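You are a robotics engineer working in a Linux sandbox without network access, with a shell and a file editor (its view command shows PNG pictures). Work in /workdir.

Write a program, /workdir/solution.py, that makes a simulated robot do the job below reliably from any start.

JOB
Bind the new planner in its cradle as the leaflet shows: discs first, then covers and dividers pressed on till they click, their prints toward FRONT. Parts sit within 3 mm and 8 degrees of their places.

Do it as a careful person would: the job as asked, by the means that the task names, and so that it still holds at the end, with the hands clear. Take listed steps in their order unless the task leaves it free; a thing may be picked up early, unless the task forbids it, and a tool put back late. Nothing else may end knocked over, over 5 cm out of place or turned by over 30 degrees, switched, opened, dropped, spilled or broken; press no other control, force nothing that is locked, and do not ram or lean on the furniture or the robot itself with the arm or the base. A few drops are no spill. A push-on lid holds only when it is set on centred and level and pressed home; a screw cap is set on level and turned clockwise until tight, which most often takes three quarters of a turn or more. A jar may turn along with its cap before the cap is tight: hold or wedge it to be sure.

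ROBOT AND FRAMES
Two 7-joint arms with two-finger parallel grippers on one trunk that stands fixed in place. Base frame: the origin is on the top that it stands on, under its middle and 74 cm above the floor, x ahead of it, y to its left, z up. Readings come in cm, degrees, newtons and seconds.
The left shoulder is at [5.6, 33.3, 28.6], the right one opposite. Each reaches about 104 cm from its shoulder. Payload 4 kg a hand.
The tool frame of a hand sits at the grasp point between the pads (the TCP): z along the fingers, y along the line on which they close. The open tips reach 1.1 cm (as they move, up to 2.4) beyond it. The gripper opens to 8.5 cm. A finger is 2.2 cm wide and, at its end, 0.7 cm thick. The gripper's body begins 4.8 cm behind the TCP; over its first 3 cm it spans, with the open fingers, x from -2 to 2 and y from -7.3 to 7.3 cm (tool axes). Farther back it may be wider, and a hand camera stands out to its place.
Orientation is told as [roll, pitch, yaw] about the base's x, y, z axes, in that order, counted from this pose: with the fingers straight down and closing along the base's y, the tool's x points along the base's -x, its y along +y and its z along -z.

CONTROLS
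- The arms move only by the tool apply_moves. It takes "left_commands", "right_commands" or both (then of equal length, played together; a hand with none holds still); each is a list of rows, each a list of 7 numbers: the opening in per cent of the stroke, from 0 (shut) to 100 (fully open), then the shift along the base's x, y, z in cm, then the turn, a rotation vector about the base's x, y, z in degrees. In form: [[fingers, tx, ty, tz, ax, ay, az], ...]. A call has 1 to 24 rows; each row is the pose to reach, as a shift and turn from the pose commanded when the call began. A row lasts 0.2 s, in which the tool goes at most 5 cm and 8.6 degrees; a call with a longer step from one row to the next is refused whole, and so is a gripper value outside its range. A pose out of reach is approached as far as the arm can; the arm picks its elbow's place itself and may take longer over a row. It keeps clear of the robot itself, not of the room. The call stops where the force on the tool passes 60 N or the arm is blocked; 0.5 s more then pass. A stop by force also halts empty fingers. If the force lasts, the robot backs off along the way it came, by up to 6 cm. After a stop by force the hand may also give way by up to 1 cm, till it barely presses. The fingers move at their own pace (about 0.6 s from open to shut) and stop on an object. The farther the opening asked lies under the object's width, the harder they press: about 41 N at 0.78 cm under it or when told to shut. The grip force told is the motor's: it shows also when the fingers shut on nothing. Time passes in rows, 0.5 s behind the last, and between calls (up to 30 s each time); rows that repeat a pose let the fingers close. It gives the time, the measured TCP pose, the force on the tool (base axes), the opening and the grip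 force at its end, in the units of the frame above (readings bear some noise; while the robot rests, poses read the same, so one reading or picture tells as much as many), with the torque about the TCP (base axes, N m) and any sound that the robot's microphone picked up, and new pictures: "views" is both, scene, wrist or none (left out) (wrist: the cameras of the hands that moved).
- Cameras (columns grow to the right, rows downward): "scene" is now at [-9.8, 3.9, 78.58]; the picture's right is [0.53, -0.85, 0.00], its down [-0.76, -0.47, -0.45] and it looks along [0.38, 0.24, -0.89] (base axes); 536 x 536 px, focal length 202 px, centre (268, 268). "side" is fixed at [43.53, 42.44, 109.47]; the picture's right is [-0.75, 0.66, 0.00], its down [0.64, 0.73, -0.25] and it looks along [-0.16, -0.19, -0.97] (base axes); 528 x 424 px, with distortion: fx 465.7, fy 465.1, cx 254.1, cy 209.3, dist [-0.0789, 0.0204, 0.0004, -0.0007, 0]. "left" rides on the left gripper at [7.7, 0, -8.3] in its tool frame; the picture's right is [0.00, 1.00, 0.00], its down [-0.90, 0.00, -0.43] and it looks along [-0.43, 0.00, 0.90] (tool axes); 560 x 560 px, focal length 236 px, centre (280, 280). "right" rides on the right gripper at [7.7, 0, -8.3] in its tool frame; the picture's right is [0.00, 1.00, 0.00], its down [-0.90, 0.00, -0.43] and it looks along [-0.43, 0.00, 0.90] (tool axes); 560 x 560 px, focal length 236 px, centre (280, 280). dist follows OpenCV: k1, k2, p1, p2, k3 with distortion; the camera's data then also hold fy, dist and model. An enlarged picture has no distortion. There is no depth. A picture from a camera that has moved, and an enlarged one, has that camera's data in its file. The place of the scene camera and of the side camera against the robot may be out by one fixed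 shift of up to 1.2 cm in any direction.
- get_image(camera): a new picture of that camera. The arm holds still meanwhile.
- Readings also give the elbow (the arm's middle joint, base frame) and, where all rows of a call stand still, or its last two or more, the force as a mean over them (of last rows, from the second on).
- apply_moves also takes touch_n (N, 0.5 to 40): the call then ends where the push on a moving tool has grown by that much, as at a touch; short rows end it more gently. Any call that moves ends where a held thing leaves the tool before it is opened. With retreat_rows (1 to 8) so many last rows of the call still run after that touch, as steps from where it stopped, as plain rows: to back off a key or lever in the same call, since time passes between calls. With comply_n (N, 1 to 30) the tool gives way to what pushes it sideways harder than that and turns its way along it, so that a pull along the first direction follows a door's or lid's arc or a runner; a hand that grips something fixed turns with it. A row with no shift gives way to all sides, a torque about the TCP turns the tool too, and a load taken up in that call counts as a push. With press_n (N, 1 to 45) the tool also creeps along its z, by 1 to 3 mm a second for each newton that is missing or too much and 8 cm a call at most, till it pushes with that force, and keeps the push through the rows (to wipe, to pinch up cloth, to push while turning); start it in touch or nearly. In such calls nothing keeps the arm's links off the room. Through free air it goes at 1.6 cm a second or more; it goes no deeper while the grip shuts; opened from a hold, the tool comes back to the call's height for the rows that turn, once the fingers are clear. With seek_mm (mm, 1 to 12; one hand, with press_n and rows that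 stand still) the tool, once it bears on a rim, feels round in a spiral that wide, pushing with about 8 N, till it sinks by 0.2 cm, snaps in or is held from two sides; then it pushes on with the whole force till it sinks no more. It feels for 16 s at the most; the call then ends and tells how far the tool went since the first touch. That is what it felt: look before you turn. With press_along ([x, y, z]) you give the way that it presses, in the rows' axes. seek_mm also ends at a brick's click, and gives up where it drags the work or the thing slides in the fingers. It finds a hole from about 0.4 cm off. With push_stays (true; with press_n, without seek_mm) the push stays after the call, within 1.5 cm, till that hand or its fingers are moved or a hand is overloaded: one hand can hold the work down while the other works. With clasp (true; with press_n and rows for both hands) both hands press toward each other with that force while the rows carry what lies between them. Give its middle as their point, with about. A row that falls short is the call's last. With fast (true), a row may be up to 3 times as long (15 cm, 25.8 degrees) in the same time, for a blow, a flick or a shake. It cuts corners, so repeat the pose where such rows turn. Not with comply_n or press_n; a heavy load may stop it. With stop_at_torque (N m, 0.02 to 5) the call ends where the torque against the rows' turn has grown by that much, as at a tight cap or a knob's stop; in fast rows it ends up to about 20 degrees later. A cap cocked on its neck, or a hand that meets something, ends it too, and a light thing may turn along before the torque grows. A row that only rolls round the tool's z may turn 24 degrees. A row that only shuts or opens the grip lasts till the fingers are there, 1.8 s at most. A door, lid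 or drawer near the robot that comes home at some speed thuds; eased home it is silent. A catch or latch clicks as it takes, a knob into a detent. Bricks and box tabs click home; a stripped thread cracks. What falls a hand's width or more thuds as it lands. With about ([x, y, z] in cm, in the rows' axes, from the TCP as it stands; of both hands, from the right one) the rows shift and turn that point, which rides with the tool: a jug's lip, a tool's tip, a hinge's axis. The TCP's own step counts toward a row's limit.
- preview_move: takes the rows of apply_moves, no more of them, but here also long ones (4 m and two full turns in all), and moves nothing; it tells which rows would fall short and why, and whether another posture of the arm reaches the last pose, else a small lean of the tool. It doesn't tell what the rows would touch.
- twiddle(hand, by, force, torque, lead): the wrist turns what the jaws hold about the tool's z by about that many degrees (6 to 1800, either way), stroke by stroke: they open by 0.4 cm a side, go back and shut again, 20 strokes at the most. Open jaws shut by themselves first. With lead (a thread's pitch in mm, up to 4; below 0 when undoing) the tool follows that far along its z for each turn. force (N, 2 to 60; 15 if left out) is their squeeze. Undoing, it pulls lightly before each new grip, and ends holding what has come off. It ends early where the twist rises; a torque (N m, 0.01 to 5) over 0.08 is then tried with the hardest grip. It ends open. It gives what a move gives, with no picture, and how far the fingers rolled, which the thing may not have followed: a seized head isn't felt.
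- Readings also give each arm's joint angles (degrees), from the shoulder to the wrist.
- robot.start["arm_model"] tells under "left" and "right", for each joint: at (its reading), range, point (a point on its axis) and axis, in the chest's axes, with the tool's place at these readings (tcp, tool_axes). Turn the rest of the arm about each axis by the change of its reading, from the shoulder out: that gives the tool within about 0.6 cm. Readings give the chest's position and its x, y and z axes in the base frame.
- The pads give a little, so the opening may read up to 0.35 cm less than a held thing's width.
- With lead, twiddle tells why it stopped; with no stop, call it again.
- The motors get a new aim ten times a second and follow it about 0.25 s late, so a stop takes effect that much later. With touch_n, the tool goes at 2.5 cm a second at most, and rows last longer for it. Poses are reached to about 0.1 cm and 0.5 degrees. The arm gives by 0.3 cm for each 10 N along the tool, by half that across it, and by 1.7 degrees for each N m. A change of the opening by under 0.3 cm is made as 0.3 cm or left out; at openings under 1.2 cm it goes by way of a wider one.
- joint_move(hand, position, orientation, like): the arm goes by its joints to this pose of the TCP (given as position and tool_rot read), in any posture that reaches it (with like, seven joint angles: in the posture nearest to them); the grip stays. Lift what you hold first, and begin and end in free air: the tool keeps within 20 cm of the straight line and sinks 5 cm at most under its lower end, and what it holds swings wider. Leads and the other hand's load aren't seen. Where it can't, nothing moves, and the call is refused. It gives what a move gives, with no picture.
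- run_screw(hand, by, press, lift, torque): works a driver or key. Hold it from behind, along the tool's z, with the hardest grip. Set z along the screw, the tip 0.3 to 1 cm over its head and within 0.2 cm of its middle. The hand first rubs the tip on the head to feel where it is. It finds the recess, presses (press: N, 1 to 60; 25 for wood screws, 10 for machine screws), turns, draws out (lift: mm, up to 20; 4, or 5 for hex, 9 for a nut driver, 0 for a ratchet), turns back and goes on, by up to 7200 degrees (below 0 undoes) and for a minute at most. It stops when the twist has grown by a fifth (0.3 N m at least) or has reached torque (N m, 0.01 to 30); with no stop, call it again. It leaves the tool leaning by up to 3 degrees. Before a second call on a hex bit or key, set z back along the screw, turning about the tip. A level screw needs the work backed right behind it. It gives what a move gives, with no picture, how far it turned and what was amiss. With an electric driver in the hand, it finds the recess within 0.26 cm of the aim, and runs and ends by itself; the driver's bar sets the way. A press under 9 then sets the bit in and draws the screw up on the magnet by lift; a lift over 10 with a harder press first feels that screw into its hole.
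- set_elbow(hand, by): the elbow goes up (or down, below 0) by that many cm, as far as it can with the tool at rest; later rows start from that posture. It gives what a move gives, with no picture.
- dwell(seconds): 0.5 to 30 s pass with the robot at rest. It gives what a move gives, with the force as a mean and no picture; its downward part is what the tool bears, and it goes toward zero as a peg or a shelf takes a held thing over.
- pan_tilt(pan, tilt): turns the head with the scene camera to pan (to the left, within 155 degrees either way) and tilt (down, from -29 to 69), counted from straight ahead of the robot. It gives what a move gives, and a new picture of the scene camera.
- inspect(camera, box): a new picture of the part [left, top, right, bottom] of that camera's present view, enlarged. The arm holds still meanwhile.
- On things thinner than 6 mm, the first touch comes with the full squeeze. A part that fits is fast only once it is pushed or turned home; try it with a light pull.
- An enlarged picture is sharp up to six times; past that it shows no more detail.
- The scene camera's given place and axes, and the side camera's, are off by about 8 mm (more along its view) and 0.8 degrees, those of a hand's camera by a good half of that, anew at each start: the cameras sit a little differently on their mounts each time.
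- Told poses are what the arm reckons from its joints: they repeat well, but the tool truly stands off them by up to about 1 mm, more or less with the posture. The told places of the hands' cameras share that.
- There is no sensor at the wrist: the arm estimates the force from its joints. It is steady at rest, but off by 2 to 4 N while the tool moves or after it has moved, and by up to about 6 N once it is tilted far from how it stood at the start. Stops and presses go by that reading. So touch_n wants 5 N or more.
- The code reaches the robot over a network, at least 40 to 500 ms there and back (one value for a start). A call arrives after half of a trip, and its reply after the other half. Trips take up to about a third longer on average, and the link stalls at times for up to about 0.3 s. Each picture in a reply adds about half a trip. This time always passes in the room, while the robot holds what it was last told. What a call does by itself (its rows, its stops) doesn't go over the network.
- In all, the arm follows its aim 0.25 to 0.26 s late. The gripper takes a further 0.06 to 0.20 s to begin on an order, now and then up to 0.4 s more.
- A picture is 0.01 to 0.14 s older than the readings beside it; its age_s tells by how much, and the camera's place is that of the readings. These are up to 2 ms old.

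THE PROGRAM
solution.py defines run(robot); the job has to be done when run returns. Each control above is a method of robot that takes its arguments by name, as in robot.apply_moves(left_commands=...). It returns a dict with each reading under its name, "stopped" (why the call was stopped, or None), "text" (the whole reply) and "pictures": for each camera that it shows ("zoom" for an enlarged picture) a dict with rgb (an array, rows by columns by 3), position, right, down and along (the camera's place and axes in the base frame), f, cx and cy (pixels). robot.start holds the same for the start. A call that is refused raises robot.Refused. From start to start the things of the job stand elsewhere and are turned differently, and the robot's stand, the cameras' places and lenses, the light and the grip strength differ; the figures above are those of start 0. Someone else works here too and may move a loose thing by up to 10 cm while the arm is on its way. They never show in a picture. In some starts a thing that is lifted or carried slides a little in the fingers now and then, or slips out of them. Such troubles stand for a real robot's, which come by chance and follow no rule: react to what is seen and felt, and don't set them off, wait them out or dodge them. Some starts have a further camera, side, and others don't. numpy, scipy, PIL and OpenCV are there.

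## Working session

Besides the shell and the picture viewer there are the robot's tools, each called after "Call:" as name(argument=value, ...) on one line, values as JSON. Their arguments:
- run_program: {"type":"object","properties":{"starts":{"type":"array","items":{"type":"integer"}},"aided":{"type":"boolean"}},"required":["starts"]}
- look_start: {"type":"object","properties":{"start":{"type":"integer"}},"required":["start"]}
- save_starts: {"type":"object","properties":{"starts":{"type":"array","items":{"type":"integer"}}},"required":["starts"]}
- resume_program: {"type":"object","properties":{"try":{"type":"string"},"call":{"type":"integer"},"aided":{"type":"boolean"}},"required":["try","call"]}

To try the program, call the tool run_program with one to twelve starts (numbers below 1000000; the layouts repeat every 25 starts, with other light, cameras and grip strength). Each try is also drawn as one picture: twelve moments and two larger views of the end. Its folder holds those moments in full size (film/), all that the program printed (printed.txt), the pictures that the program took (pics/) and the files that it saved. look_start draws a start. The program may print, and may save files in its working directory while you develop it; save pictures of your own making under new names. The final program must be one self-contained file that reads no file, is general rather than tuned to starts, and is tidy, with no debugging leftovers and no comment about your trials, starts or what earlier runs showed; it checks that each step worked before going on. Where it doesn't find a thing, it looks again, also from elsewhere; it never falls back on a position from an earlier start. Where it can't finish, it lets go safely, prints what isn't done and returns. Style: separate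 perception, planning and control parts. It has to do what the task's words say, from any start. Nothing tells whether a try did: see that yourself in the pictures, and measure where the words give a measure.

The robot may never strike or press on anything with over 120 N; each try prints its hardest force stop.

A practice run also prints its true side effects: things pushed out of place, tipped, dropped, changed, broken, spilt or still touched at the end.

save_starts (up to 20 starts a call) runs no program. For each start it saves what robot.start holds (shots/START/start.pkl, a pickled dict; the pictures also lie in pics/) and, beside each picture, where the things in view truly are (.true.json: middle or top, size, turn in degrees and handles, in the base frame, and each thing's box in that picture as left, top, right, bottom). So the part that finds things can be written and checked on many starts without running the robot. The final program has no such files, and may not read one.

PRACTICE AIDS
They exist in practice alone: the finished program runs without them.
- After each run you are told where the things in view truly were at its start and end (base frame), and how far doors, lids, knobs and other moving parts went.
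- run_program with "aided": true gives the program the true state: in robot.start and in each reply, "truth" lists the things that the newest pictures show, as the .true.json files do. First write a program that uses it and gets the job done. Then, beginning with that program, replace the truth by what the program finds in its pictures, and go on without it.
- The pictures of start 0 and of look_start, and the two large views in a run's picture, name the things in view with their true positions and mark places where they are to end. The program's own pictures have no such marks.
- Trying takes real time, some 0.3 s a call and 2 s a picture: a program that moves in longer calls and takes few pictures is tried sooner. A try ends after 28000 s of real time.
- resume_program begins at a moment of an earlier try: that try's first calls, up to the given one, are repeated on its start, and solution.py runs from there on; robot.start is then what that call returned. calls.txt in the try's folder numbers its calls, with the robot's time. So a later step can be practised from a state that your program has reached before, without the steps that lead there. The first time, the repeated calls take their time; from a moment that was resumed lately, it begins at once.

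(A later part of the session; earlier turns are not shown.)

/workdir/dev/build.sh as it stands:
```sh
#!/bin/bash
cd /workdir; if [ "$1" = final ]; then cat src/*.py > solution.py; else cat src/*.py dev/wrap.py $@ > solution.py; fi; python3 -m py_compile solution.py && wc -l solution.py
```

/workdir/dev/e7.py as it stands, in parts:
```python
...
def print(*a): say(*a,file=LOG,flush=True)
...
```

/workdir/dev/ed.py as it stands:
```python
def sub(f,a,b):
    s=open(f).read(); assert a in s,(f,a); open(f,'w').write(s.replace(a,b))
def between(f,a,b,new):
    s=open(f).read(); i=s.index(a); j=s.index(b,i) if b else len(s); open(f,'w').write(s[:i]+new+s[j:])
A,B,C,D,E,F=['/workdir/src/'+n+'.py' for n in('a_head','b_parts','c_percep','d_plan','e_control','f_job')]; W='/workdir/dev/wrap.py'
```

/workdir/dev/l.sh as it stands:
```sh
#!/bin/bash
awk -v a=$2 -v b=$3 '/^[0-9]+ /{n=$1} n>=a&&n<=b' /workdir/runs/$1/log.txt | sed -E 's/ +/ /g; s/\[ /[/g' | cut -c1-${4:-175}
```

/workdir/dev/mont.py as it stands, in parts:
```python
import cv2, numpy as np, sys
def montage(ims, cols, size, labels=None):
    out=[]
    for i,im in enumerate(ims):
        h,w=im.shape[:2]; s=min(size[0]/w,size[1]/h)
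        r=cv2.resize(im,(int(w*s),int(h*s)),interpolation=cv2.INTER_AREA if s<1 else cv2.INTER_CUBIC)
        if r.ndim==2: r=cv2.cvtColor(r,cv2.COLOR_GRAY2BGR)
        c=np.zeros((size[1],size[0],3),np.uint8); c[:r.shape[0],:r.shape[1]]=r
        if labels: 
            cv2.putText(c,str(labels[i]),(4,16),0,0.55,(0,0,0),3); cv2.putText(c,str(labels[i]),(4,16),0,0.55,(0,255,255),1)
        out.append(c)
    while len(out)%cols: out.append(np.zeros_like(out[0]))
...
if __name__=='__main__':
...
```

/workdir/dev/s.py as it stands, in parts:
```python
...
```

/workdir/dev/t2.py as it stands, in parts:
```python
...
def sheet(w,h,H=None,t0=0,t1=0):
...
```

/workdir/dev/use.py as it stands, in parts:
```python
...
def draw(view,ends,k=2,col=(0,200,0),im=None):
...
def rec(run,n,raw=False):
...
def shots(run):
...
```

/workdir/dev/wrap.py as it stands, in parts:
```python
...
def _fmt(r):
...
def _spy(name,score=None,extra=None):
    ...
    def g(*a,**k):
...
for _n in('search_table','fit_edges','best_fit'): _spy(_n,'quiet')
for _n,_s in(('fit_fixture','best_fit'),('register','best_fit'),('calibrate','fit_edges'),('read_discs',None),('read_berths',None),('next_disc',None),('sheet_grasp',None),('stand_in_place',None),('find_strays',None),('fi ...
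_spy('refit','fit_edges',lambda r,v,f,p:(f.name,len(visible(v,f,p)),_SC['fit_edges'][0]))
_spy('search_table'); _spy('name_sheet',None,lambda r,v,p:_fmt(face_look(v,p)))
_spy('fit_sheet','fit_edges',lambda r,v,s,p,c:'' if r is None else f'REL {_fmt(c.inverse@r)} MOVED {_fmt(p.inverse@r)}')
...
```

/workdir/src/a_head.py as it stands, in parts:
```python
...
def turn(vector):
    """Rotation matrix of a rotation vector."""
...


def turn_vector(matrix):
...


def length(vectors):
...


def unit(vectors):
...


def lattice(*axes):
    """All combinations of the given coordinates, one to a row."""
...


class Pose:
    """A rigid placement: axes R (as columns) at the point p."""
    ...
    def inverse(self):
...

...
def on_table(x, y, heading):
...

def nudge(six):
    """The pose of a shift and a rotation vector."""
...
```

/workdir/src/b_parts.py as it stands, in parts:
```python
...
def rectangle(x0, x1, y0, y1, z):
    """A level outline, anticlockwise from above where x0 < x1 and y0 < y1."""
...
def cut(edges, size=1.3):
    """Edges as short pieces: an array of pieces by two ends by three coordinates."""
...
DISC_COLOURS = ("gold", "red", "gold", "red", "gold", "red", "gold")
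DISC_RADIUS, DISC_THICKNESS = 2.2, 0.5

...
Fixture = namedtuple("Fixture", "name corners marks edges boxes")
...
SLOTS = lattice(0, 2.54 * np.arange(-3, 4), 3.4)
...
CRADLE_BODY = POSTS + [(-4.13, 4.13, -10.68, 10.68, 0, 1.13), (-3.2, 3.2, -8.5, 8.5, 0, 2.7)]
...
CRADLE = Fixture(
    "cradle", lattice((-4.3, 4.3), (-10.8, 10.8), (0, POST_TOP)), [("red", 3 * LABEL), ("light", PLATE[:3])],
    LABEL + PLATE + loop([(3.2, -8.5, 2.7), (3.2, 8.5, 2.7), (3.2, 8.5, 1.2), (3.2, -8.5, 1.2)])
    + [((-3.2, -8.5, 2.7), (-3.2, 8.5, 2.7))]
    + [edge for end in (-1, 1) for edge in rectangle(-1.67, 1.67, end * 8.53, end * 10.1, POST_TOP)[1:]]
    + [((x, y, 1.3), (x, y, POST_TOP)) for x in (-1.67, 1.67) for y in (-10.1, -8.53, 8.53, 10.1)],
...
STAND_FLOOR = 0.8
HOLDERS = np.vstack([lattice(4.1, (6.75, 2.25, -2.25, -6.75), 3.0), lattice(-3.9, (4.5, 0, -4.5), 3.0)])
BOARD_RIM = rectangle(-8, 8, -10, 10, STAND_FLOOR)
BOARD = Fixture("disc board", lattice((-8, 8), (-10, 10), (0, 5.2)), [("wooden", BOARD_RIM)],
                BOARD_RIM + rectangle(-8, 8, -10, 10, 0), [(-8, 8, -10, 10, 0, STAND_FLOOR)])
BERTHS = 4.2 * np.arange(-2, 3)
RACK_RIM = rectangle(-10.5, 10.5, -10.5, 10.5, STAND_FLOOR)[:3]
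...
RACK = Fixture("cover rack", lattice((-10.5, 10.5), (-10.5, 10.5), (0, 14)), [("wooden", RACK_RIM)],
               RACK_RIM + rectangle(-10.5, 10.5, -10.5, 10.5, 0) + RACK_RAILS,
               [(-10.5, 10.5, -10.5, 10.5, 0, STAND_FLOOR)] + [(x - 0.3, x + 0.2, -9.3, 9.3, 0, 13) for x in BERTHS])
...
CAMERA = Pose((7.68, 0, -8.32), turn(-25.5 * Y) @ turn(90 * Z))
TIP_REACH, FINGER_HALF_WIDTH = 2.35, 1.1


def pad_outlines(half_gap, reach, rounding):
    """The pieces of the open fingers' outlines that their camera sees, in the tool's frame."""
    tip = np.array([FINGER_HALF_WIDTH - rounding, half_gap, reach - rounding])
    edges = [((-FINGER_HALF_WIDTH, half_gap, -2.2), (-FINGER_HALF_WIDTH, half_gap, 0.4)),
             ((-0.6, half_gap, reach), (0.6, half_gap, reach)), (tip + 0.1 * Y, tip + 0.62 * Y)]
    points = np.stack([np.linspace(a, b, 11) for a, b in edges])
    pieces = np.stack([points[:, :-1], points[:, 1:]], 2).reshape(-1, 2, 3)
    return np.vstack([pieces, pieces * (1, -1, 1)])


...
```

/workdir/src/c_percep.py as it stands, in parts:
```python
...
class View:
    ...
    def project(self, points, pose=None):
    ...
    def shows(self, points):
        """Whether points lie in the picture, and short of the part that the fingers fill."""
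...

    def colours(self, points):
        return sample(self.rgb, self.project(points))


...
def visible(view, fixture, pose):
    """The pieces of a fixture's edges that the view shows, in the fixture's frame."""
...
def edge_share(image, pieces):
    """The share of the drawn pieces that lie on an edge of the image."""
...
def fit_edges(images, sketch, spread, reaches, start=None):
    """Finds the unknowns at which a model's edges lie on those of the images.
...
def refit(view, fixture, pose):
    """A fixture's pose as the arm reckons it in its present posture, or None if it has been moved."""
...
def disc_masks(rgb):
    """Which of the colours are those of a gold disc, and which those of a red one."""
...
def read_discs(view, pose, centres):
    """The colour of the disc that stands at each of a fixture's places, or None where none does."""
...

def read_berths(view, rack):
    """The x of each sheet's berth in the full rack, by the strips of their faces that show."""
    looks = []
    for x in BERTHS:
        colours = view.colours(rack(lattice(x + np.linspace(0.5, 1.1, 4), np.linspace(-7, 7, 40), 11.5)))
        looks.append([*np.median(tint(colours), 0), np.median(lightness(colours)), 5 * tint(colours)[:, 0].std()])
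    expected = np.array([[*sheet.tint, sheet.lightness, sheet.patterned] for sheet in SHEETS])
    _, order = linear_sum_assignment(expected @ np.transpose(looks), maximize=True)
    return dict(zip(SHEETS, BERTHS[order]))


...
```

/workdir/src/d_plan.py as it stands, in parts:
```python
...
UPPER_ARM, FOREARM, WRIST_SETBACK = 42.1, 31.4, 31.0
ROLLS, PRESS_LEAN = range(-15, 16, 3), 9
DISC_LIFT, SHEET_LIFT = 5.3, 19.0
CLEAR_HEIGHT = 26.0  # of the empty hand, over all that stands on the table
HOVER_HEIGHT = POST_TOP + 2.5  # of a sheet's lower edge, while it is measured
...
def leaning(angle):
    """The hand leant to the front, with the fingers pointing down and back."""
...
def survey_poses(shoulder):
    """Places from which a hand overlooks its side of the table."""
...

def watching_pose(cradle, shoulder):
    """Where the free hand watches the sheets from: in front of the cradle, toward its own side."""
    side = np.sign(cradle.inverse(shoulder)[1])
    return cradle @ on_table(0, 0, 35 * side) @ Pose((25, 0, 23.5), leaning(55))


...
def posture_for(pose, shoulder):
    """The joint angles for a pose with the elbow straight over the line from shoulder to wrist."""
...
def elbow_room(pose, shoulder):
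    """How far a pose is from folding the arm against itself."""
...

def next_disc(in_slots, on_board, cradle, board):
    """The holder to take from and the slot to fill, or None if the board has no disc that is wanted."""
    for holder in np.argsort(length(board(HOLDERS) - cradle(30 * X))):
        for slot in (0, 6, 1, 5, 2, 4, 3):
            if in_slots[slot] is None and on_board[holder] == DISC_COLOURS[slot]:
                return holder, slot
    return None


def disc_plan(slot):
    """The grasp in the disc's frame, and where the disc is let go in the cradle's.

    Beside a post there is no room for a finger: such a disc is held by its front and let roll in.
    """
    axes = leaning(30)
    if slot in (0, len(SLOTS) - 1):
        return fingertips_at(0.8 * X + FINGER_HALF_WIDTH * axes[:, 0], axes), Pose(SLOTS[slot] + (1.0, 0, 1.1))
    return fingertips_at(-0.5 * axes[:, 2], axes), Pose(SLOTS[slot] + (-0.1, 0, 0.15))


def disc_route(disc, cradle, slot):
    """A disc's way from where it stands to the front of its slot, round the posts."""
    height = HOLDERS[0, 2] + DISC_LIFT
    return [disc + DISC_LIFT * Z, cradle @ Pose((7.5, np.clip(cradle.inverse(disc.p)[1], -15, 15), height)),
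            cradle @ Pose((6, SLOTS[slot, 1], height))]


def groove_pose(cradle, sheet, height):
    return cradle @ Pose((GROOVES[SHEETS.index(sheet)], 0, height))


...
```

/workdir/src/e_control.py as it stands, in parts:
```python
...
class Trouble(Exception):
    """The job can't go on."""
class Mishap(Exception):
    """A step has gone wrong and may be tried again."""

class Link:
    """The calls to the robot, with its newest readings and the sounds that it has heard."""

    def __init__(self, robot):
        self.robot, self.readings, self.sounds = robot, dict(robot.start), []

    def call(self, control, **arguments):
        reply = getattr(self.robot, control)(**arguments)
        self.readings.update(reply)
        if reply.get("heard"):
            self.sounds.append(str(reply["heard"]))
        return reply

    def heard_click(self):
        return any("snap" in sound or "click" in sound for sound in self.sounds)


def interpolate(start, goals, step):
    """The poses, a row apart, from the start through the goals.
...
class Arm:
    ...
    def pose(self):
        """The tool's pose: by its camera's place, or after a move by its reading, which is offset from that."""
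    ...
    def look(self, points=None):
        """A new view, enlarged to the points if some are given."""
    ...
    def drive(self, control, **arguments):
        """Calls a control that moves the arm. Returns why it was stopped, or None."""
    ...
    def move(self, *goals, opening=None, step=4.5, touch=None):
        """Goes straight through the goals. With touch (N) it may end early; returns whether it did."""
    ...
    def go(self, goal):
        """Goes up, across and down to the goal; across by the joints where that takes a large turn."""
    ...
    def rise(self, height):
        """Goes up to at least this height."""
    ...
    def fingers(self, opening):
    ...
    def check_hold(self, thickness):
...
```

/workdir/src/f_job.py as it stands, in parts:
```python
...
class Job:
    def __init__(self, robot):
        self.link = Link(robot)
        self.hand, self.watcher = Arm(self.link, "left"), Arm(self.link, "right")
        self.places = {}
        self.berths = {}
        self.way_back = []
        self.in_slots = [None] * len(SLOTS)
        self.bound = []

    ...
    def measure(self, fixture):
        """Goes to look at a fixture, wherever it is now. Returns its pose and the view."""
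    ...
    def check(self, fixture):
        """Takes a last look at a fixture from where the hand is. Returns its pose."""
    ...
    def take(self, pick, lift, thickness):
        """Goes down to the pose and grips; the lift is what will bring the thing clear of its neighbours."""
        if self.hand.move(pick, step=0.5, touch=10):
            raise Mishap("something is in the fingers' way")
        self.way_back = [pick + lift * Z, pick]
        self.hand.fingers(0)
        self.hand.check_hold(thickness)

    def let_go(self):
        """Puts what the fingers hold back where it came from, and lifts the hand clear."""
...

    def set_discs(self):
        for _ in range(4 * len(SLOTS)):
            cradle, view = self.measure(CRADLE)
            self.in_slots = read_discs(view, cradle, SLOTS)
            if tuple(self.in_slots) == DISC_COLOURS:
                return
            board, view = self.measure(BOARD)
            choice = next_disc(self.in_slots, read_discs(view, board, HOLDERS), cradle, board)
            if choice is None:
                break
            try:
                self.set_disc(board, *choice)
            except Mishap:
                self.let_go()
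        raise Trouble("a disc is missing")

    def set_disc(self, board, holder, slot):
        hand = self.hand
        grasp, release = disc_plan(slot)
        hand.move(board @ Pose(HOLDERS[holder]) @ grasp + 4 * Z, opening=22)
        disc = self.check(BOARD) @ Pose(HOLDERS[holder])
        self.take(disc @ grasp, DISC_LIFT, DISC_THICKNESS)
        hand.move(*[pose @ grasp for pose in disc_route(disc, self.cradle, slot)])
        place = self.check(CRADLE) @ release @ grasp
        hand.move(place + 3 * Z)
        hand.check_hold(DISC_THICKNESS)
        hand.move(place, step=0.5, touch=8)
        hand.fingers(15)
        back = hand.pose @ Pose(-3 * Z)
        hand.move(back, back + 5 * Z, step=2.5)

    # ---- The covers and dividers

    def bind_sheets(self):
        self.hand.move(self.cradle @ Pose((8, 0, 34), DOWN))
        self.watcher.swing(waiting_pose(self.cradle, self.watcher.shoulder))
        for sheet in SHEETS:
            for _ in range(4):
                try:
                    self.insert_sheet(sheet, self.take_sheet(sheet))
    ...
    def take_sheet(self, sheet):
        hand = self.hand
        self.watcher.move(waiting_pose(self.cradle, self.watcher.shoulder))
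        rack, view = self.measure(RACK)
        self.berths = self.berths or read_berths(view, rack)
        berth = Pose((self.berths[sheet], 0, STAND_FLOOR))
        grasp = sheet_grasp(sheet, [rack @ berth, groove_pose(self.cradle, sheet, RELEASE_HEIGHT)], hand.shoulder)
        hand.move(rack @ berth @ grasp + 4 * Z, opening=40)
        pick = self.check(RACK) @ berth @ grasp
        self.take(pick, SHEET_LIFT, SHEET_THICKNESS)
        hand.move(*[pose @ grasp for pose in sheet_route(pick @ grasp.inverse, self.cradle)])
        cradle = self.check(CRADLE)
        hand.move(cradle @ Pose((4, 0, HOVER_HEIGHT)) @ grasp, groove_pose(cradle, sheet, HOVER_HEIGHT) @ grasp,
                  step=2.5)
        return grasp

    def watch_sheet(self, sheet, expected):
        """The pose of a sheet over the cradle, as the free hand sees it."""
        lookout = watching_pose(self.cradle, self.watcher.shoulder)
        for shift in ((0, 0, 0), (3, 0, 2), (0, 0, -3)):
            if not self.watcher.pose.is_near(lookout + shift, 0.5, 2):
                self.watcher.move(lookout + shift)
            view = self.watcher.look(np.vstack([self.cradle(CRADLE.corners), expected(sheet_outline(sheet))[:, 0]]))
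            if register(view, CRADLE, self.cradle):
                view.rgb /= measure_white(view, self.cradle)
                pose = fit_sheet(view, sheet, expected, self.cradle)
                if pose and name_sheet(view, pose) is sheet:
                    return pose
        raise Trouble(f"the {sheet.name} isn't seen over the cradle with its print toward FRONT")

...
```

View /workdir/runs/018_start7/film.png

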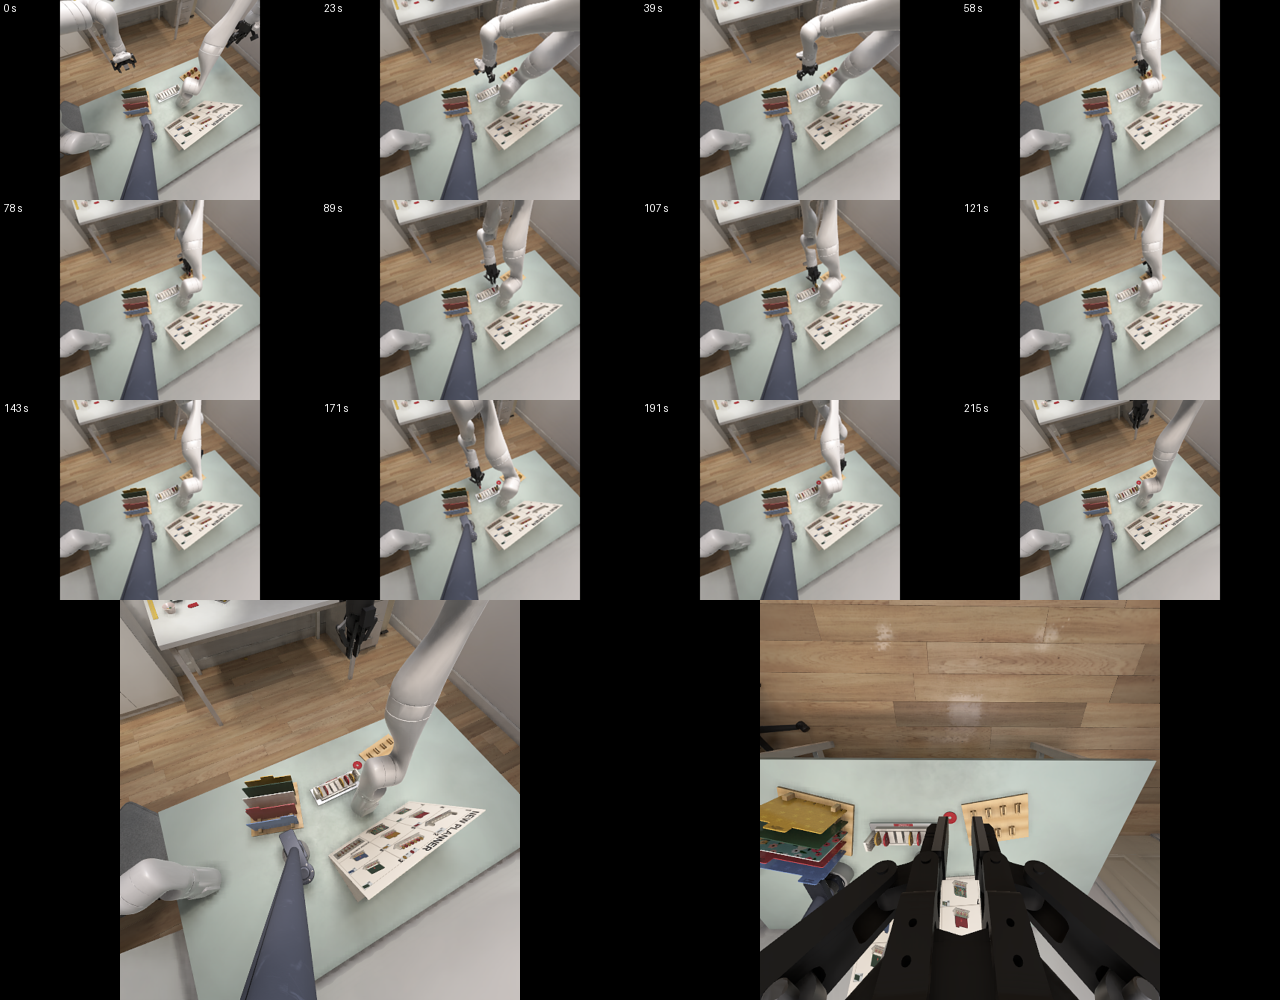

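```bash
cd /workdir
cat > /tmp/a.py <<'E'
exec(open('/workdir/dev/use.py').read())
ims=[]
def boxe(b):
    x0,x1,y0,y1,z0,z1=b
    return rectangle(x0,x1,y0,y1,z1)+[((x,y,z0),(x,y,z1)) for x in(x0,x1) for y in (y0,y1)]
run='018_start0'; S=shots(run)
for n in ([s[0] for s in S if s[2]=='measure'][-1],[s[0] for s in S if s[2]=='check'][-2]):
    v=rec(run,n); Bd=refit(v,BOARD,v.stands['disc board'])
    E=np.array([e for h in HOLDERS[[0,3,5]] for s in(1,-1) for e in boxe((h[0]-1.5,h[0]+1.5,h[1]+s*.35,h[1]+s*.75,.8,2.4))],float)
    ims.append(draw(v,v.project(Bd(E)),2))
cv2.imwrite('pics/a.png',np.vstack([ims[0][250:950],ims[1][100:700]]))
E
python3 /tmp/a.py
```

```text
(no output)
```

View /workdir/pics/a.png

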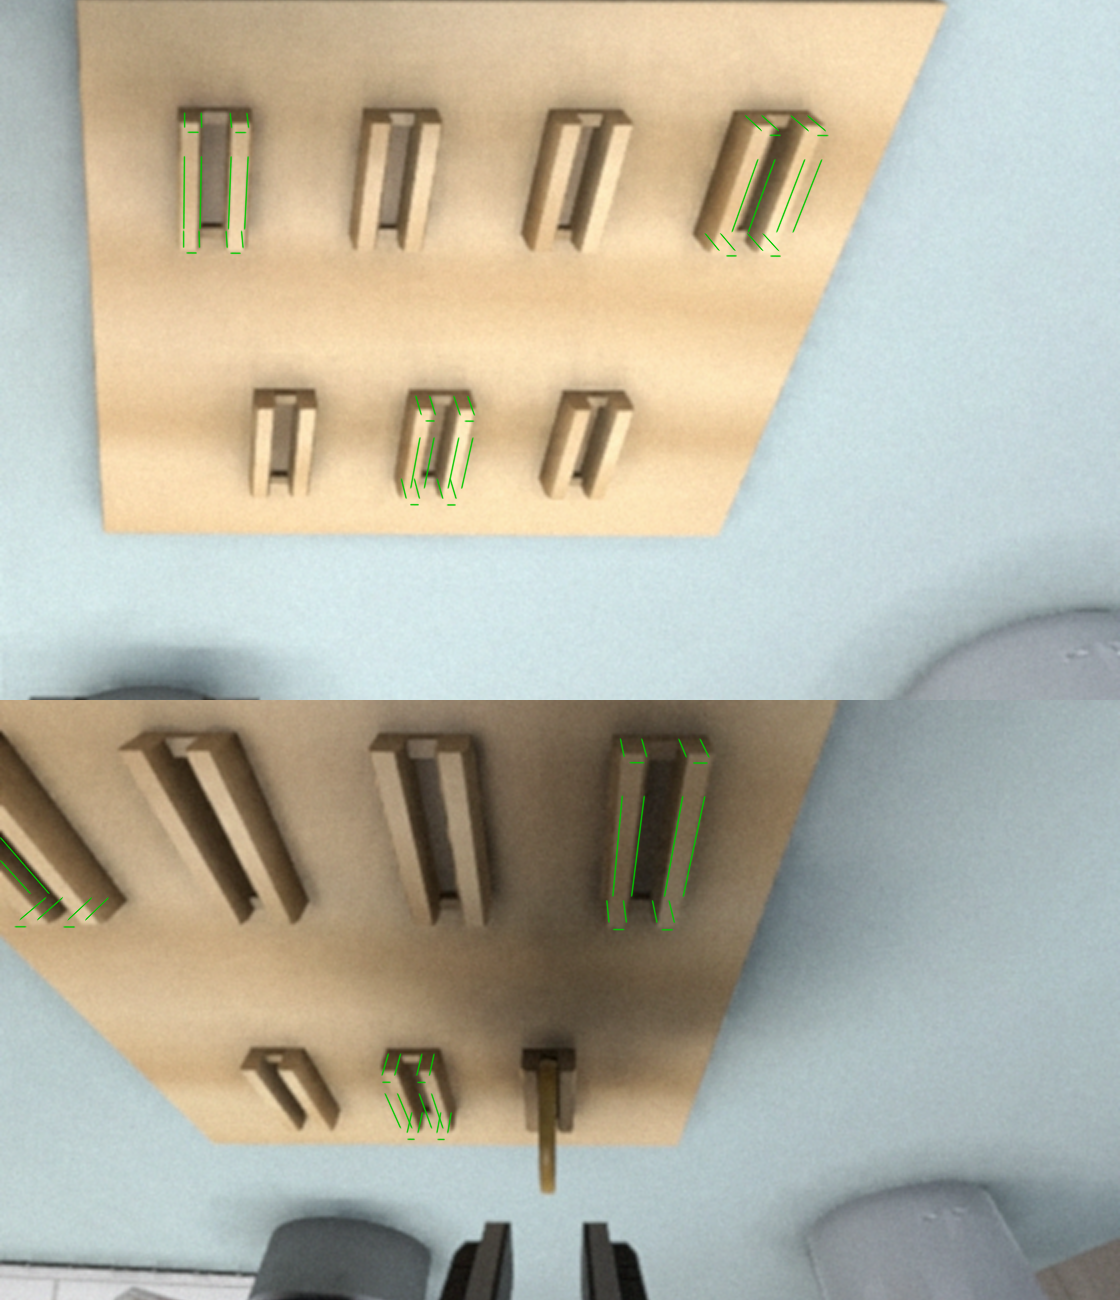

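```bash
cd /workdir; cat > /tmp/e.py <<'E'
exec(open('/workdir/dev/ed.py').read())
sub(C,'def read_berths','''def disc_contour(view, pose):
    """The pieces of a disc's contour in the view. The pose's z is the disc's axis."""
    angles = np.linspace(0, 2 * np.pi, 37)
    radial = np.stack([np.cos(angles), np.sin(angles), 0 * angles], 1)
    rim = (DISC_RADIUS - DISC_FILLET) * radial
    outward = unit(np.cross(np.cross(Z, radial), pose.inverse(view.pose.p) - rim))
    outward *= np.sign(pose.inverse(view.pose.p)[2])
    points = rim + (DISC_THICKNESS / 2 - DISC_FILLET) * np.tanh(8 * outward) * Z + DISC_FILLET * outward
    pixels = view.project(pose(points))
    return np.stack([pixels[:-1], pixels[1:]], 1)


def read_berths''')
sub(B,'DISC_RADIUS, DISC_THICKNESS = 2.2, 0.5','DISC_RADIUS, DISC_THICKNESS, DISC_FILLET = 2.2, 0.5, 0.15')
E
python3 /tmp/e.py; cat > /tmp/a.py <<'E'
exec(open('/workdir/dev/use.py').read())
np.set_printoptions(precision=3)
def cheeks(u): return cut([e for h in HOLDERS for s in(1,-1) for e in rectangle(h[0]+u[3+int(h[0]<0)]-1.5-u[5],h[0]+u[3+int(h[0]<0)]+1.5+u[5],h[1]+s*(.3+u[0]),h[1]+s*(.8+u[1]),2+u[2])],1.0)
for run in ('018_start0','018_start7','018_start5'):
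  S=shots(run)
  for n in [s[0] for s in S if s[2]=='measure' and 20<s[3].p[2]<24][-1:]+[s[0] for s in S if s[2]=='check' and s[3].p[2]<10][2:6:3]:
    v=rec(run,n); Bd=refit(v,BOARD,v.stands['disc board']); ok=v.shows(Bd(cheeks(np.zeros(6)))).all(1); P=visible(v,BOARD,Bd)
    u,sh=fit_edges([v.rgb],lambda u:[v.project((Bd@nudge(u[6:]))(np.vstack([cheeks(u[:6])[ok],P])))],[.1]*6+[.3,.3,.1,.1,.1,.6],(4,3,3)); print(run,n,u[:9],round(sh,2))
# disc dims from discs that stand in holders
for run in ('018_start0','018_start7','018_start5'):
    n=[s[0] for s in shots(run) if s[2]=='check'][0]; v=rec(run,n); Bd=refit(v,BOARD,v.stands['disc board'])
    for h in HOLDERS[1:3]:
        P=Bd@Pose(h,turn(90*X))
        def sk(u):
            global DISC_RADIUS,DISC_FILLET
            DISC_RADIUS=2.2+u[5]; DISC_FILLET=.15+u[6]
            return [disc_contour(v,P@nudge([*u[:5],0]))]
        print(*fit_edges([v.rgb],sk,(.2,.03,.05,1,1,.1,.1),(5,4,3,3)))
E
python3 /tmp/a.py
```

```text
018_start0 133 [ 0.081  0.01  -0.006 -0.069 -0.054  0.105  0.008  0.029 -0.089] 0.97
018_start0 42 [ 0.07   0.017 -0.023 -0.019  0.012  0.091 -0.001 -0.006 -0.031] 0.86
018_start0 71 [ 0.079  0.013 -0.01  -0.048 -0.007  0.104 -0.023 -0.003 -0.044] 0.88
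018_start7 132 [ 0.091  0.005  0.013 -0.077 -0.053  0.103  0.008  0.043 -0.069] 0.97
018_start7 41 [ 0.089  0.007 -0.018 -0.035  0.008  0.09  -0.005  0.01  -0.037] 0.89
018_start7 73 [ 0.091  0.013 -0.012 -0.079 -0.039  0.029 -0.002  0.019 -0.012] 0.86
018_start5 120 [ 0.087  0.008  0.014 -0.067 -0.043  0.099  0.01   0.042 -0.111] 0.96
018_start5 42 [ 0.086  0.021 -0.019 -0.019  0.039  0.082 -0.002  0.009 -0.056] 0.88
018_start5 74 [ 0.084  0.012  0.003 -0.062 -0.021  0.1   -0.045  0.015 -0.056] 0.89
[0.022 0.003 0.018 0.207 0.543 0.044 0.01 ] 0.817357363921646
[ 0.027  0.005  0.015 -0.197 -0.062  0.03  -0.002] 0.7657375369853523
[-0.015 -0.001 -0.011  0.04   0.065  0.034 -0.003] 0.8425785783589209
[ 0.015  0.001  0.003  0.256 -0.122  0.009  0.003] 0.8172160964159182
[-0.019  0.002  0.007  0.154 -0.034 -0.013  0.009] 0.8545920712469963
[ 0.08  -0.009 -0.017  0.157 -0.102 -0.001  0.005] 0.8237043438666443
```

```bash
cd /workdir; cat > /tmp/e.py <<'E'
exec(open('/workdir/dev/ed.py').read())
between(B,'HOLDERS = ','BERTHS =','''HOLDERS = np.vstack([lattice(4.05, (6.75, 2.25, -2.25, -6.75), 3.0), lattice(-3.95, (4.5, 0, -4.5), 3.0)])
CHEEKS = [(x - 1.6, x + 1.6, y + side - 0.21, y + side + 0.21, 0, 2.0) for x, y, _ in HOLDERS for side in (-0.6, 0.6)]
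BOARD_RIM = rectangle(-8, 8, -10, 10, STAND_FLOOR)
BOARD = Fixture("disc board", lattice((-8, 8), (-10, 10), (0, 5.2)), [("wooden", BOARD_RIM)],
                BOARD_RIM + rectangle(-8, 8, -10, 10, 0)
                + [edge for cheek in CHEEKS for edge in rectangle(*cheek[:4], cheek[5])],
                [(-8, 8, -10, 10, 0, STAND_FLOOR)] + CHEEKS)
''')
sub(B,'TIP_REACH, FINGER_HALF_WIDTH = 2.35, 1.1\n','''FINGER_HALF_WIDTH = 1.1
TIP_REACH, WIDE_TIP_REACH = 2.35, 2.1  # with the fingers shut, and a disc's diameter apart
WIDE_PADS = lattice((-1, 0, 1), (-3.4, -2.3, 2.3, 3.4), (WIDE_TIP_REACH - 0.1, 1, 0, -1.5))
HAND_BODY = np.vstack([lattice((-1.4, 1.4), (-5.5, -3, 3, 5.5), (-2, -3.5)),
                       lattice((-2, 2), np.linspace(-6.6, 6.6, 9), (-5, -7)),
                       lattice((-4, -2, 0, 2, 4), np.linspace(-4.5, 4.5, 7), np.arange(-24, -8, 1.5)),
                       lattice((6, 8, 10), np.linspace(-4.5, 4.5, 7), (-7.3, -9, -11))])
''')
sub(C,'''    def colours(self''','''    def point_at(self, pixel, height):
        """The point at the given height that a pixel shows."""
        ray = self.pose.R @ np.append(pixel - self.centre, self.f)
        return self.pose.p + ray * (height - self.pose.p[2]) / min(ray[2], -1)

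    def colours(self''')
sub(C,'def read_berths','''def spot_strays(view, known):
    """The colour and pixel of each patch that may be a disc, largest first. known: the corners of other things."""
    free = np.ones(view.rgb.shape[:2], np.uint8)
    for corners in known:
        cv2.fillConvexPoly(free, cv2.convexHull(view.project(corners).astype(np.int32)), 0)
    patches = []
    for colour, mask in disc_masks(cv2.GaussianBlur(view.rgb, (0, 0), 1)).items():
        _, _, stats, pixels = cv2.connectedComponentsWithStats(mask * free)
        for area, pixel in zip(stats[1:, cv2.CC_STAT_AREA], pixels[1:]):
            point = view.point_at(pixel, 0)
            area = area * (view.pose.inverse(point)[2] / view.f) ** 2
            if 1.5 < area < 45 and 3 < point[0] < 45 and view.shows(point):
                patches.append((area, colour, pixel))
    return [patch[1:] for patch in sorted(patches, key=lambda patch: -patch[0])]


def fit_disc(views, colour, guesses, spread):
    """The exact pose of a disc near one of the guessed ones, with z along its axis; or None."""
    masks = [cv2.GaussianBlur(100 * disc_masks(view.rgb)[colour].astype(np.float32), (0, 0), 3) for view in views]
    face = np.array([turn(angle * Z) @ X * radius for angle in range(0, 360, 15) for radius in (1.2, 1.8)])
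    fits = []
    for guess in guesses:
        def sketch(five):
            return [disc_contour(view, guess @ nudge([*five, 0])) for view in views]

        rough, _ = fit_edges(masks, sketch, spread, (40, 30, 20, 12, 8))
        exact, share = fit_edges([view.rgb for view in views], sketch, spread, (6, 4, 3), rough)
        pose = guess @ nudge([*exact, 0])
        filled = np.mean([disc_masks(view.colours(pose(face)))[colour] for view in views])
        fits.append((share * filled, pose))
    score, pose = max(fits, key=lambda fit: fit[0])
    return pose if score > 0.3 else None


def fit_stray(views, colour, points):
    """The pose of a disc that lies or leans anyhow near one of the points, or None."""
    tilts = [np.eye(3)] + [turn(angle * Z) @ turn(tilt * Y) for angle in range(0, 360, 90) for tilt in (35, 75)]
    return fit_disc(views, colour, [Pose(point, axes) for point in points for axes in tilts], (1, 1, 1, 25, 25))


def read_berths''')
between(D,'def next_disc','def disc_plan','''def in_reach(pose, shoulder):
    _, _, _, bend, _, flex, _ = posture_for(pose, shoulder)
    return elbow_room(pose, shoulder) > 0.5 and bend > 15 and flex < 118


def clearance(points, obstacles):
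    """How far the points keep from the table and the obstacles, which are pairs of a pose and its boxes."""
    gaps = [points[:, 2].min()]
    for pose, boxes in obstacles:
        walls, local = np.reshape(boxes, (-1, 3, 2)), pose.inverse(points)[:, None]
        gaps.append(np.maximum(walls[..., 0] - local, local - walls[..., 1]).max(-1).min())
    return min(gaps)


def disc_box(centre):
    return tuple(np.ravel([(value - half, value + half) for value, half in zip(centre, (2.3, 0.5, 2.3))]))


def next_disc(in_slots, on_board, cradle, board, blocked):
    """The holder to take from and the slot to fill, or None if the board has no disc that is wanted."""
    for holder in np.argsort(length(board(HOLDERS) - cradle(30 * X))):
        for slot in (0, 6, 1, 5, 2, 4, 3):
            if in_slots[slot] is None and on_board[holder] == DISC_COLOURS[slot] and (holder, slot) not in blocked:
                return holder, slot
    return None


''')
sub(D,'Pose((6, SLOTS[slot, 1], height))','Pose((7.5, SLOTS[slot, 1], height))')
sub(D,'def groove_pose','''def in_holder(board, holder):
    """The pose of a disc in a holder, with its z pointing along its axis away from the cradle and its x up."""
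    return board @ Pose(HOLDERS[holder], np.transpose([Z, -X, -Y]))


def stray_grasp(disc, holder, obstacles, shoulder):
    """How to grip a stray disc across its diameter so that it can be stood in the holder, or None.

    Returns the disc's pose, turned about its axis as in the holder, and the tool's pose in that frame.
    """
    plans = []
    for lean, depth in product((30, 45, 60, 75, 90), (0, 0.35, 0.8)):
        axes = leaning(lean)
        grasp = Pose(-axes @ (FINGER_HALF_WIDTH - 0.3 - depth, 0, WIDE_TIP_REACH - 0.12 - depth), axes)
        if not in_reach(holder @ grasp, shoulder):
            continue
        for flip, angle in product((0, 180), range(0, 360, 10)):
            pose = disc @ Pose(R=turn(flip * X) @ turn(angle * Z))
            pick, start = pose @ grasp, pose @ grasp @ Pose(-STRAY_APPROACH * Z)
            pads = clearance(np.vstack([pick(WIDE_PADS), start(WIDE_PADS)]), obstacles)
            if pads > -0.05 and in_reach(pick, shoulder) and in_reach(start + 8 * Z, shoulder):
                body = clearance(np.vstack([pick(HAND_BODY), start(HAND_BODY)]), obstacles)
                if body > 0.2:
                    plans.append((min(body, 2) + 4 * min(pads, 0.3) + depth - 0.3 * pick.R[0, 2], pose, grasp))
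    return max(plans, key=lambda plan: plan[0])[1:] if plans else None


def groove_pose''')
sub(D,'DISC_LIFT, SHEET_LIFT = 5.3, 19.0','DISC_LIFT, SHEET_LIFT, STRAY_APPROACH = 5.3, 19.0, 3.0')
sub(D,'def watching_pose','''def stray_lookouts(cradle, shoulder):
    return [cradle @ Pose((10, y, 26), leaning(10)) for y in (-15, 0, -30)] + survey_poses(shoulder)


def watching_pose''')
sub(D,'range(-15, 16, 3), 9','range(-24, 25, 3), 9')
sub(E,'class Link','''class Blocked(Mishap):
    """Something is in the way."""


class Link''')
sub(F,'raise Mishap("something is in the fingers\' way")','raise Blocked("something is in the fingers\' way")')
between(F,'    def set_discs','    def set_disc(','''    def set_discs(self):
        blocked = set()
        for _ in range(5 * len(SLOTS)):
            cradle, view = self.measure(CRADLE)
            self.in_slots = read_discs(view, cradle, SLOTS)
            if tuple(self.in_slots) == DISC_COLOURS:
                return
            board, view = self.measure(BOARD)
            self.on_board = read_discs(view, board, HOLDERS)
            choice = next_disc(self.in_slots, self.on_board, cradle, board, blocked)
            try:
                if choice:
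                    self.set_disc(board, *choice)
                elif self.fetch_stray() or blocked:
                    blocked.clear()
                else:
                    raise Trouble("a disc is missing")
            except Mishap as mishap:
                if choice and isinstance(mishap, Blocked):
                    blocked.add(choice)
                self.let_go()
        raise Trouble("a disc couldn't be set")

''')
sub(F,'''        hand.move(place, step=0.5, touch=8)
''','''        if hand.move(place, step=0.5, touch=8) and hand.pose.p[2] > place.p[2] + 0.6:
            raise Blocked("something lies on the slot")
''')
sub(F,'self.in_slots = [None] * len(SLOTS)','self.in_slots, self.on_board = [None] * len(SLOTS), [None] * len(HOLDERS)')
sub(F,'    # ---- The covers','''    # ---- Discs that have slipped out of the fingers

    def placed_discs(self):
        """The boxes of the discs that stand where they should, with the pose of their fixture."""
        return [(self.cradle, [disc_box(centre) for centre, colour, wanted in zip(SLOTS, self.in_slots, DISC_COLOURS)
                               if colour == wanted]),
                (self.places[BOARD.name], [disc_box(centre) for centre, colour in zip(HOLDERS, self.on_board) if colour])]

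    def find_strays(self):
        """The colour and pose of each disc that isn't where it should be."""
        hand = self.hand
        self.measure(RACK)
        known = [pose(lattice(*np.reshape(box, (3, 2)))) for pose, boxes in self.placed_discs() for box in boxes]
        known += [self.cradle(lattice((3, 4.5), (-3.3, 3.3), 1.26)), self.places[RACK.name](RACK.corners)]
        for lookout in stray_lookouts(self.cradle, hand.shoulder):
            hand.go(lookout)
            hand.fingers(100)
            overview = hand.look()
            for colour, pixel in spot_strays(overview, known)[:3]:
                points, views = [overview.point_at(pixel, height) for height in (0.3, 1.7, 3.2, 5)], []
                for y in (-5, 5):
                    hand.go(Pose(points[1] + (6, y, 17), leaning(20)))
                    views.append(hand.look(points[1] + lattice((-6, 6), (-6, 6), 0)))
                pose = fit_stray(views, colour, points)
                if pose:
                    yield colour, pose

    def fetch_stray(self):
        """Stands a stray disc in a free holder. Returns whether there was one that could be gripped."""
        hand = self.hand
        free = [holder for holder, colour in enumerate(self.on_board) if not colour]
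        for colour, disc in self.find_strays() if free else ():
            holder = min(free, key=lambda holder: HOLDERS[holder, 1])
            obstacles = self.placed_discs() + [
                (self.cradle, CRADLE_BODY), (self.places[BOARD.name], BOARD.boxes), (self.places[RACK.name], RACK.boxes),
                *((on_table(*arm.shoulder[:2], 0), ARM_BASE) for arm in (hand, self.watcher)), (Pose(), ARM_BASE)]
            plan = stray_grasp(disc, in_holder(self.places[BOARD.name], holder), obstacles, hand.shoulder)
            if plan:
                disc, grasp = plan
                hand.fingers(64)
                hand.go(disc @ grasp @ Pose(-STRAY_APPROACH * Z))
                hand.move(disc @ grasp, step=0.3, touch=8)
                hand.fingers(0)
                hand.move(hand.pose + 6 * Z, step=1.5)
                hand.check_hold(2 * DISC_RADIUS)
                self.stand_disc(colour, grasp, holder)
                return True
        return False

    def stand_disc(self, colour, grasp, holder):
        """Stands a disc that is held across its diameter in the holder."""
        hand = self.hand
        hand.rise(16)
        hand.go(in_holder(self.places[BOARD.name], holder) @ grasp + 3 * Z)
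        for offset in (0, 0.12, -0.12, 0.24, -0.24):
            hand.check_hold(2 * DISC_RADIUS)
            seat = in_holder(self.check(BOARD), holder) @ Pose(offset * Z)
            expected = hand.pose @ grasp.inverse
            view = hand.look(expected(lattice((-4, 4), (-4, 4), 0)))
            grasp = (fit_disc([view], colour, [expected], (0.3, 0.05, 0.3, 2, 12)) or expected).inverse @ hand.pose
            hand.move(seat @ grasp + 1.8 * Z, seat @ grasp + 0.3 * Z, step=0.3, touch=6)
            if (hand.pose @ grasp.inverse).p[2] < seat.p[2] + 0.6:
                break
            hand.move(seat @ grasp + 3 * Z, step=1.5)
        hand.fingers(70)
        hand.move(hand.pose + 5 * Z, step=1.5)

    # ---- The covers''')
sub(B,'\n\ndef pad_outlines','ARM_BASE = [(-6, 6, -6, 6, 0, 40)]\n\n\ndef pad_outlines')
sub(D,'.max(-1).min())','.max(-1).min(initial=np.inf))')
between(F,'        cradle = self.check(CRADLE)\n','        return grasp','''        if hand.move(self.cradle @ Pose((4, 0, HOVER_HEIGHT)) @ grasp, step=0.5, touch=10):
            raise Blocked("something is under the sheet")
        hand.move(groove_pose(self.check(CRADLE), sheet, HOVER_HEIGHT) @ grasp, step=1.5)
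''')
sub(F,'''raise Trouble(f"the {sheet.name} isn't seen''','''raise Mishap(f"the {sheet.name} isn't seen''')
sub(W,"('stand_in_place',None),('find_strays',None),('fit_disc',None),('stray_plan',None),('discs_seated',None)","('spot_strays',None),('stray_grasp',None)")
sub(W,"_spy('search_table');","_spy('fit_disc',None,lambda r,v,c,g,s:r and ('n',r.R[:,2],'share',[round(edge_share(x.rgb,disc_contour(x,r)),2) for x in v],'rel',_fmt(g[0].inverse@r) if len(g)==1 else '')); _spy('search_table');")
E
python3 /tmp/e.py; cat > dev/x3.py <<'E'
# practice only: lets discs go on their way, to make strays
import zlib
_sd=Job.set_disc; _DR={'n':0}
def _drop(s,board,holder,slot):
    _DR['n']+=1
    if _DR['n'] not in DROPS: return _sd(s,board,holder,slot)
    rng=np.random.default_rng(zlib.crc32(str(s.link.robot.start['left_position']+s.link.robot.start['right_position']).encode())+_DR['n']+SEED)
    hand=s.hand; grasp,release=disc_plan(slot)
    hand.move(board@Pose(HOLDERS[holder])@grasp+4*Z,opening=22)
    disc=s.check(BOARD)@Pose(HOLDERS[holder]); s.take(disc@grasp,DISC_LIFT,DISC_THICKNESS)
    goals=[p@grasp for p in disc_route(disc,s.cradle,slot)]+[s.cradle@release@grasp+3*Z]
    way=list(interpolate(hand.pose,goals,4.5)); k=int(rng.integers(2,len(way)-1)); st=hand.pose
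    rows=[[0 if i<k else 20,*(p.p-st.p).tolist(),*turn_vector(p.R@st.R.T).tolist()] for i,p in enumerate(way[:k+2])]
    hand.drive('apply_moves',**{hand.side+'_commands':rows}); hand.opening=20
    raise Mishap(f'TEST DROP at {way[k].p}')
Job.set_disc=_drop
Job.bind_sheets=lambda s:None
DROPS=(2,4,6); SEED=0
E
dev/build.sh dev/x3.py
```

```text
1281 solution.py
```

Call:
run_program(starts=[3], aided=true)

```text
start 3: the program ran to its end; ended at 360 s after 228 calls; force stops 0; side effects: none; picture: runs/019_start3/film.png
truly, at the start (base frame, cm): binding cradle middle [18.0, -27.0, 3.6], turned 90.0 degrees; gold binding disc middle [26.4, -51.8, 3.0], turned 179.0 degrees; red binding disc middle [26.0, -65.3, 3.0], turned 179.0 degrees; gold binding disc middle [18.3, -53.9, 3.0], turned 179.0 degrees; red binding disc middle [18.2, -58.4, 3.0], turned 179.0 degrees; gold binding disc middle [26.1, -60.8, 3.0], turned 179.0 degrees; red binding disc middle [26.3, -56.3, 3.0], turned 179.0 degrees; gold binding disc middle [18.1, -62.9, 3.0], turned 179.0 degrees; plain cover middle [25.7, 3.0, 7.2], turned 82.0 degrees; december divider middle [17.4, 4.2, 7.4], turned 82.0 degrees; november divider middle [29.5, 2.5, 7.3], turned 82.0 degrees; october divider middle [12.9, 4.9, 7.4], turned 82.0 degrees; floral cover middle [21.6, 3.6, 7.2], turned 82.0 degrees; cover rack middle [21.4, 3.7, 1.7], turned 82.0 degrees; disc board middle [22.1, -58.5, 1.0], turned 89.0 degrees
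truly, at the end (base frame, cm): binding cradle middle [18.0, -27.0, 3.6], turned 90.0 degrees; gold binding disc middle [17.9, -34.6, 3.4], turned 0.0 degrees; red binding disc middle [18.1, -21.9, 3.4], turned 0.0 degrees; gold binding disc middle [17.8, -19.4, 3.4], turned 0.0 degrees; red binding disc middle [18.1, -32.1, 3.4], turned -180.0 degrees; gold binding disc middle [18.0, -29.5, 3.4], turned 0.0 degrees; red binding disc middle [18.0, -27.0, 3.4], turned 0.0 degrees; gold binding disc middle [18.2, -24.5, 3.4], turned -180.0 degrees; plain cover middle [25.7, 3.0, 7.2], turned 82.0 degrees; december divider middle [17.4, 4.2, 7.4], turned 82.0 degrees; november divider middle [29.5, 2.5, 7.3], turned 82.0 degrees; october divider middle [12.9, 4.9, 7.4], turned 82.0 degrees; floral cover middle [21.6, 3.6, 7.2], turned 82.0 degrees
```

```bash
cd /workdir; python3 dev/s.py 019; n=$(grep -m1 find_strays runs/019_start3/log.txt | cut -d' ' -f1); dev/l.sh 019_start3 $n $((n+30)) 200 | sed -E 's/F \[[^]]*\]//'
```

```text
019_start3 228 calls 360.0 s | stops {} | min search_ 0.21 registe 0.87 calibra 0.92 fit_fix 0.85 refit 0.86
      45:Mishap TEST DROP at@set_discs
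      74:Mishap TEST DROP at@set_discs
      103:Mishap TEST DROP at@set_discs
135 find_strays r 203.6 [28.09, -42.07, 35.97] [-0.1, -10.1, 179.9]  gap 8.53 q [-10 -3 8 101 3 92 18]
136 find_strays r 205.0 [28.0, -41.89, 25.93] [0.4, -9.9, -179.6]  gap 8.53 q [-10 1 7 116 4 72 17]
137 find_strays r 206.0 [28.02, -41.89, 25.98] [0.4, -9.8, -179.6]  gap 8.53 q [-10 1 7 116 4 72 17]
138 get_image right find_strays 
 * spot_strays ((red [196.46 217.35]) (red [272.5 213.48])) 
139 find_strays r 207.4 [31.58, -35.8, 25.99] [0.1, -19.9, 180.0]  gap 8.53 q [-3 12 2 106 1 82 4]
140 find_strays r 208.6 [31.6, -35.82, 18.6] [0.0, -20.0, 179.9]  gap 8.53 q [-5 18 0 114 2 68 4]
141 inspect right find_strays 
142 find_strays r 210.2 [31.62, -25.77, 18.66] [0.1, -19.9, 180.0]  gap 8.53 q [7 19 -6 113 -2 68 -11]
143 inspect right find_strays 
 * fit_disc <[25.05 -30.42 0.32] [0.65 -0.66 -0.21]> ('n', array([-0.01, -0.01, 1. ]), 'share', [np.float64(0.87), np.float64(0.86)], 'rel', '')
 * stray_grasp (<[25.05 -30.42 0.32] [0.53 -0.77 19.79]> <[0.3 0. 2.11] [173.87 0. -46.59]>) 
144 fetch_stray r 213.1 [31.67, -25.87, 18.65] [0.1, -19.9, 179.5]  gap 5.51 q [7 19 -5 113 -3 68 -11]
145 fetch_stray r 214.5 [26.71, -29.86, 18.68] [-0.5, -29.2, -160.0]  gap 5.51 q [6 20 -8 116 5 73 2]
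146 fetch_stray r 216.1 [26.73, -29.81, 5.02] [-0.5, -29.2, -160.1]  gap 5.51 q [8 38 -6 123 8 48 -2]
147 fetch_stray r 218.7 [25.4, -30.42, 2.48] [-0.5, -29.2, -160.1]  gap 5.51 q [8 42 -5 126 9 42 -2]
148 fetch_stray r 220.1 [25.41, -30.39, 2.48] [0.0, -29.0, -160.3]  gap 4.4 q [9 41 -5 126 10 42 -3]
149 fetch_stray r 221.9 [25.38, -30.35, 8.46] [0.0, -29.0, -160.3]  gap 4.4 q [8 32 -7 125 8 52 -1]
150 stand_disc r 223.2 [25.42, -30.35, 16.02] [-0.3, -29.1, -160.1]  gap 4.4 q [7 21 -8 121 6 67 2]
151 stand_disc J r 233.4 [25.85, -67.31, 16.06] [-0.4, 59.7, -91.7]  gap 4.4 q [-74 62 -3 59 -16 115 161]
152 stand_disc r 234.8 [25.89, -67.36, 6.24] [0.4, 60.3, -91.0]  gap 4.4 q [-78 73 -14 57 -8 107 157]
153 inspect right check 
 * refit <[21.94 -58.4 0. ] [0. 0. -1.21]> 0.9 ('disc board', 90, array([-0.07, -0.01, -0.05, 0.03, -0. , -0.01]))
154 inspect right stand_disc 
 * fit_disc None None
155 stand_disc r 237.8 [25.94, -67.35, 3.58] [0.2, 59.7, -91.2]  gap 4.4 q [-78 75 -14 57 -7 105 158]
156 stand_disc r 239.2 [25.94, -67.35, 3.6] [0.2, 59.7, -91.2]  gap 5.97 q [-78 75 -14 57 -7 105 158]
157 stand_disc r 240.8 [25.89, -67.41, 8.6] [0.2, 59.6, -91.2]  gap 5.97 q [-79 70 -15 59 -8 108 156]
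158 measure r 241.8 [25.94, -67.43, 13.02] [0.3, 59.6, -91.1]  gap 5.97 q [-79 66 -16 59 -9 111 155]
159 measure J r 250.7 [23.96, -27.01, 13.05] [-0.2, -30.0, -179.6]  gap 5.97 q [10 25 1 124 -6 61 -5]
160 inspect right measure 
 * fit_fixture <[17.96 -26.99 0. ] [0. 0. 0.15]> 0.91 
 * read_discs (gold red gold None gold None gold) 
161 measure r 252.3 [23.98, -26.99, 21.92] [0.0, -29.9, -179.8]  gap 5.97 q [11 14 1 117 -5 78 -8]
162 measure r 254.4 [27.12, -50.53, 21.97] [0.2, -15.1, 178.7]  gap 5.97 q [-17 11 17 114 5 68 30]
163 inspect right measure 
 * fit_fixture <[22.02 -58.35 0. ] [0. 0. -1.2]> 0.91 
 * read_discs (None None None red None None None) 
 * next_disc (3 5) 
164 set_disc r 256.8 [27.3, -65.25, 9.43] [-0.2, -29.6, 179.0]  gap 1.84 q [-29 43 20 97 8 64 40]
165 inspect right check 
 * refit <[21.94 -58.41 0. ] [0. 0. -1.15]> 0.91 ('disc board', 99, array([-0.07, -0.07, -0.01, 0.03, -0. , 0.04]))
```

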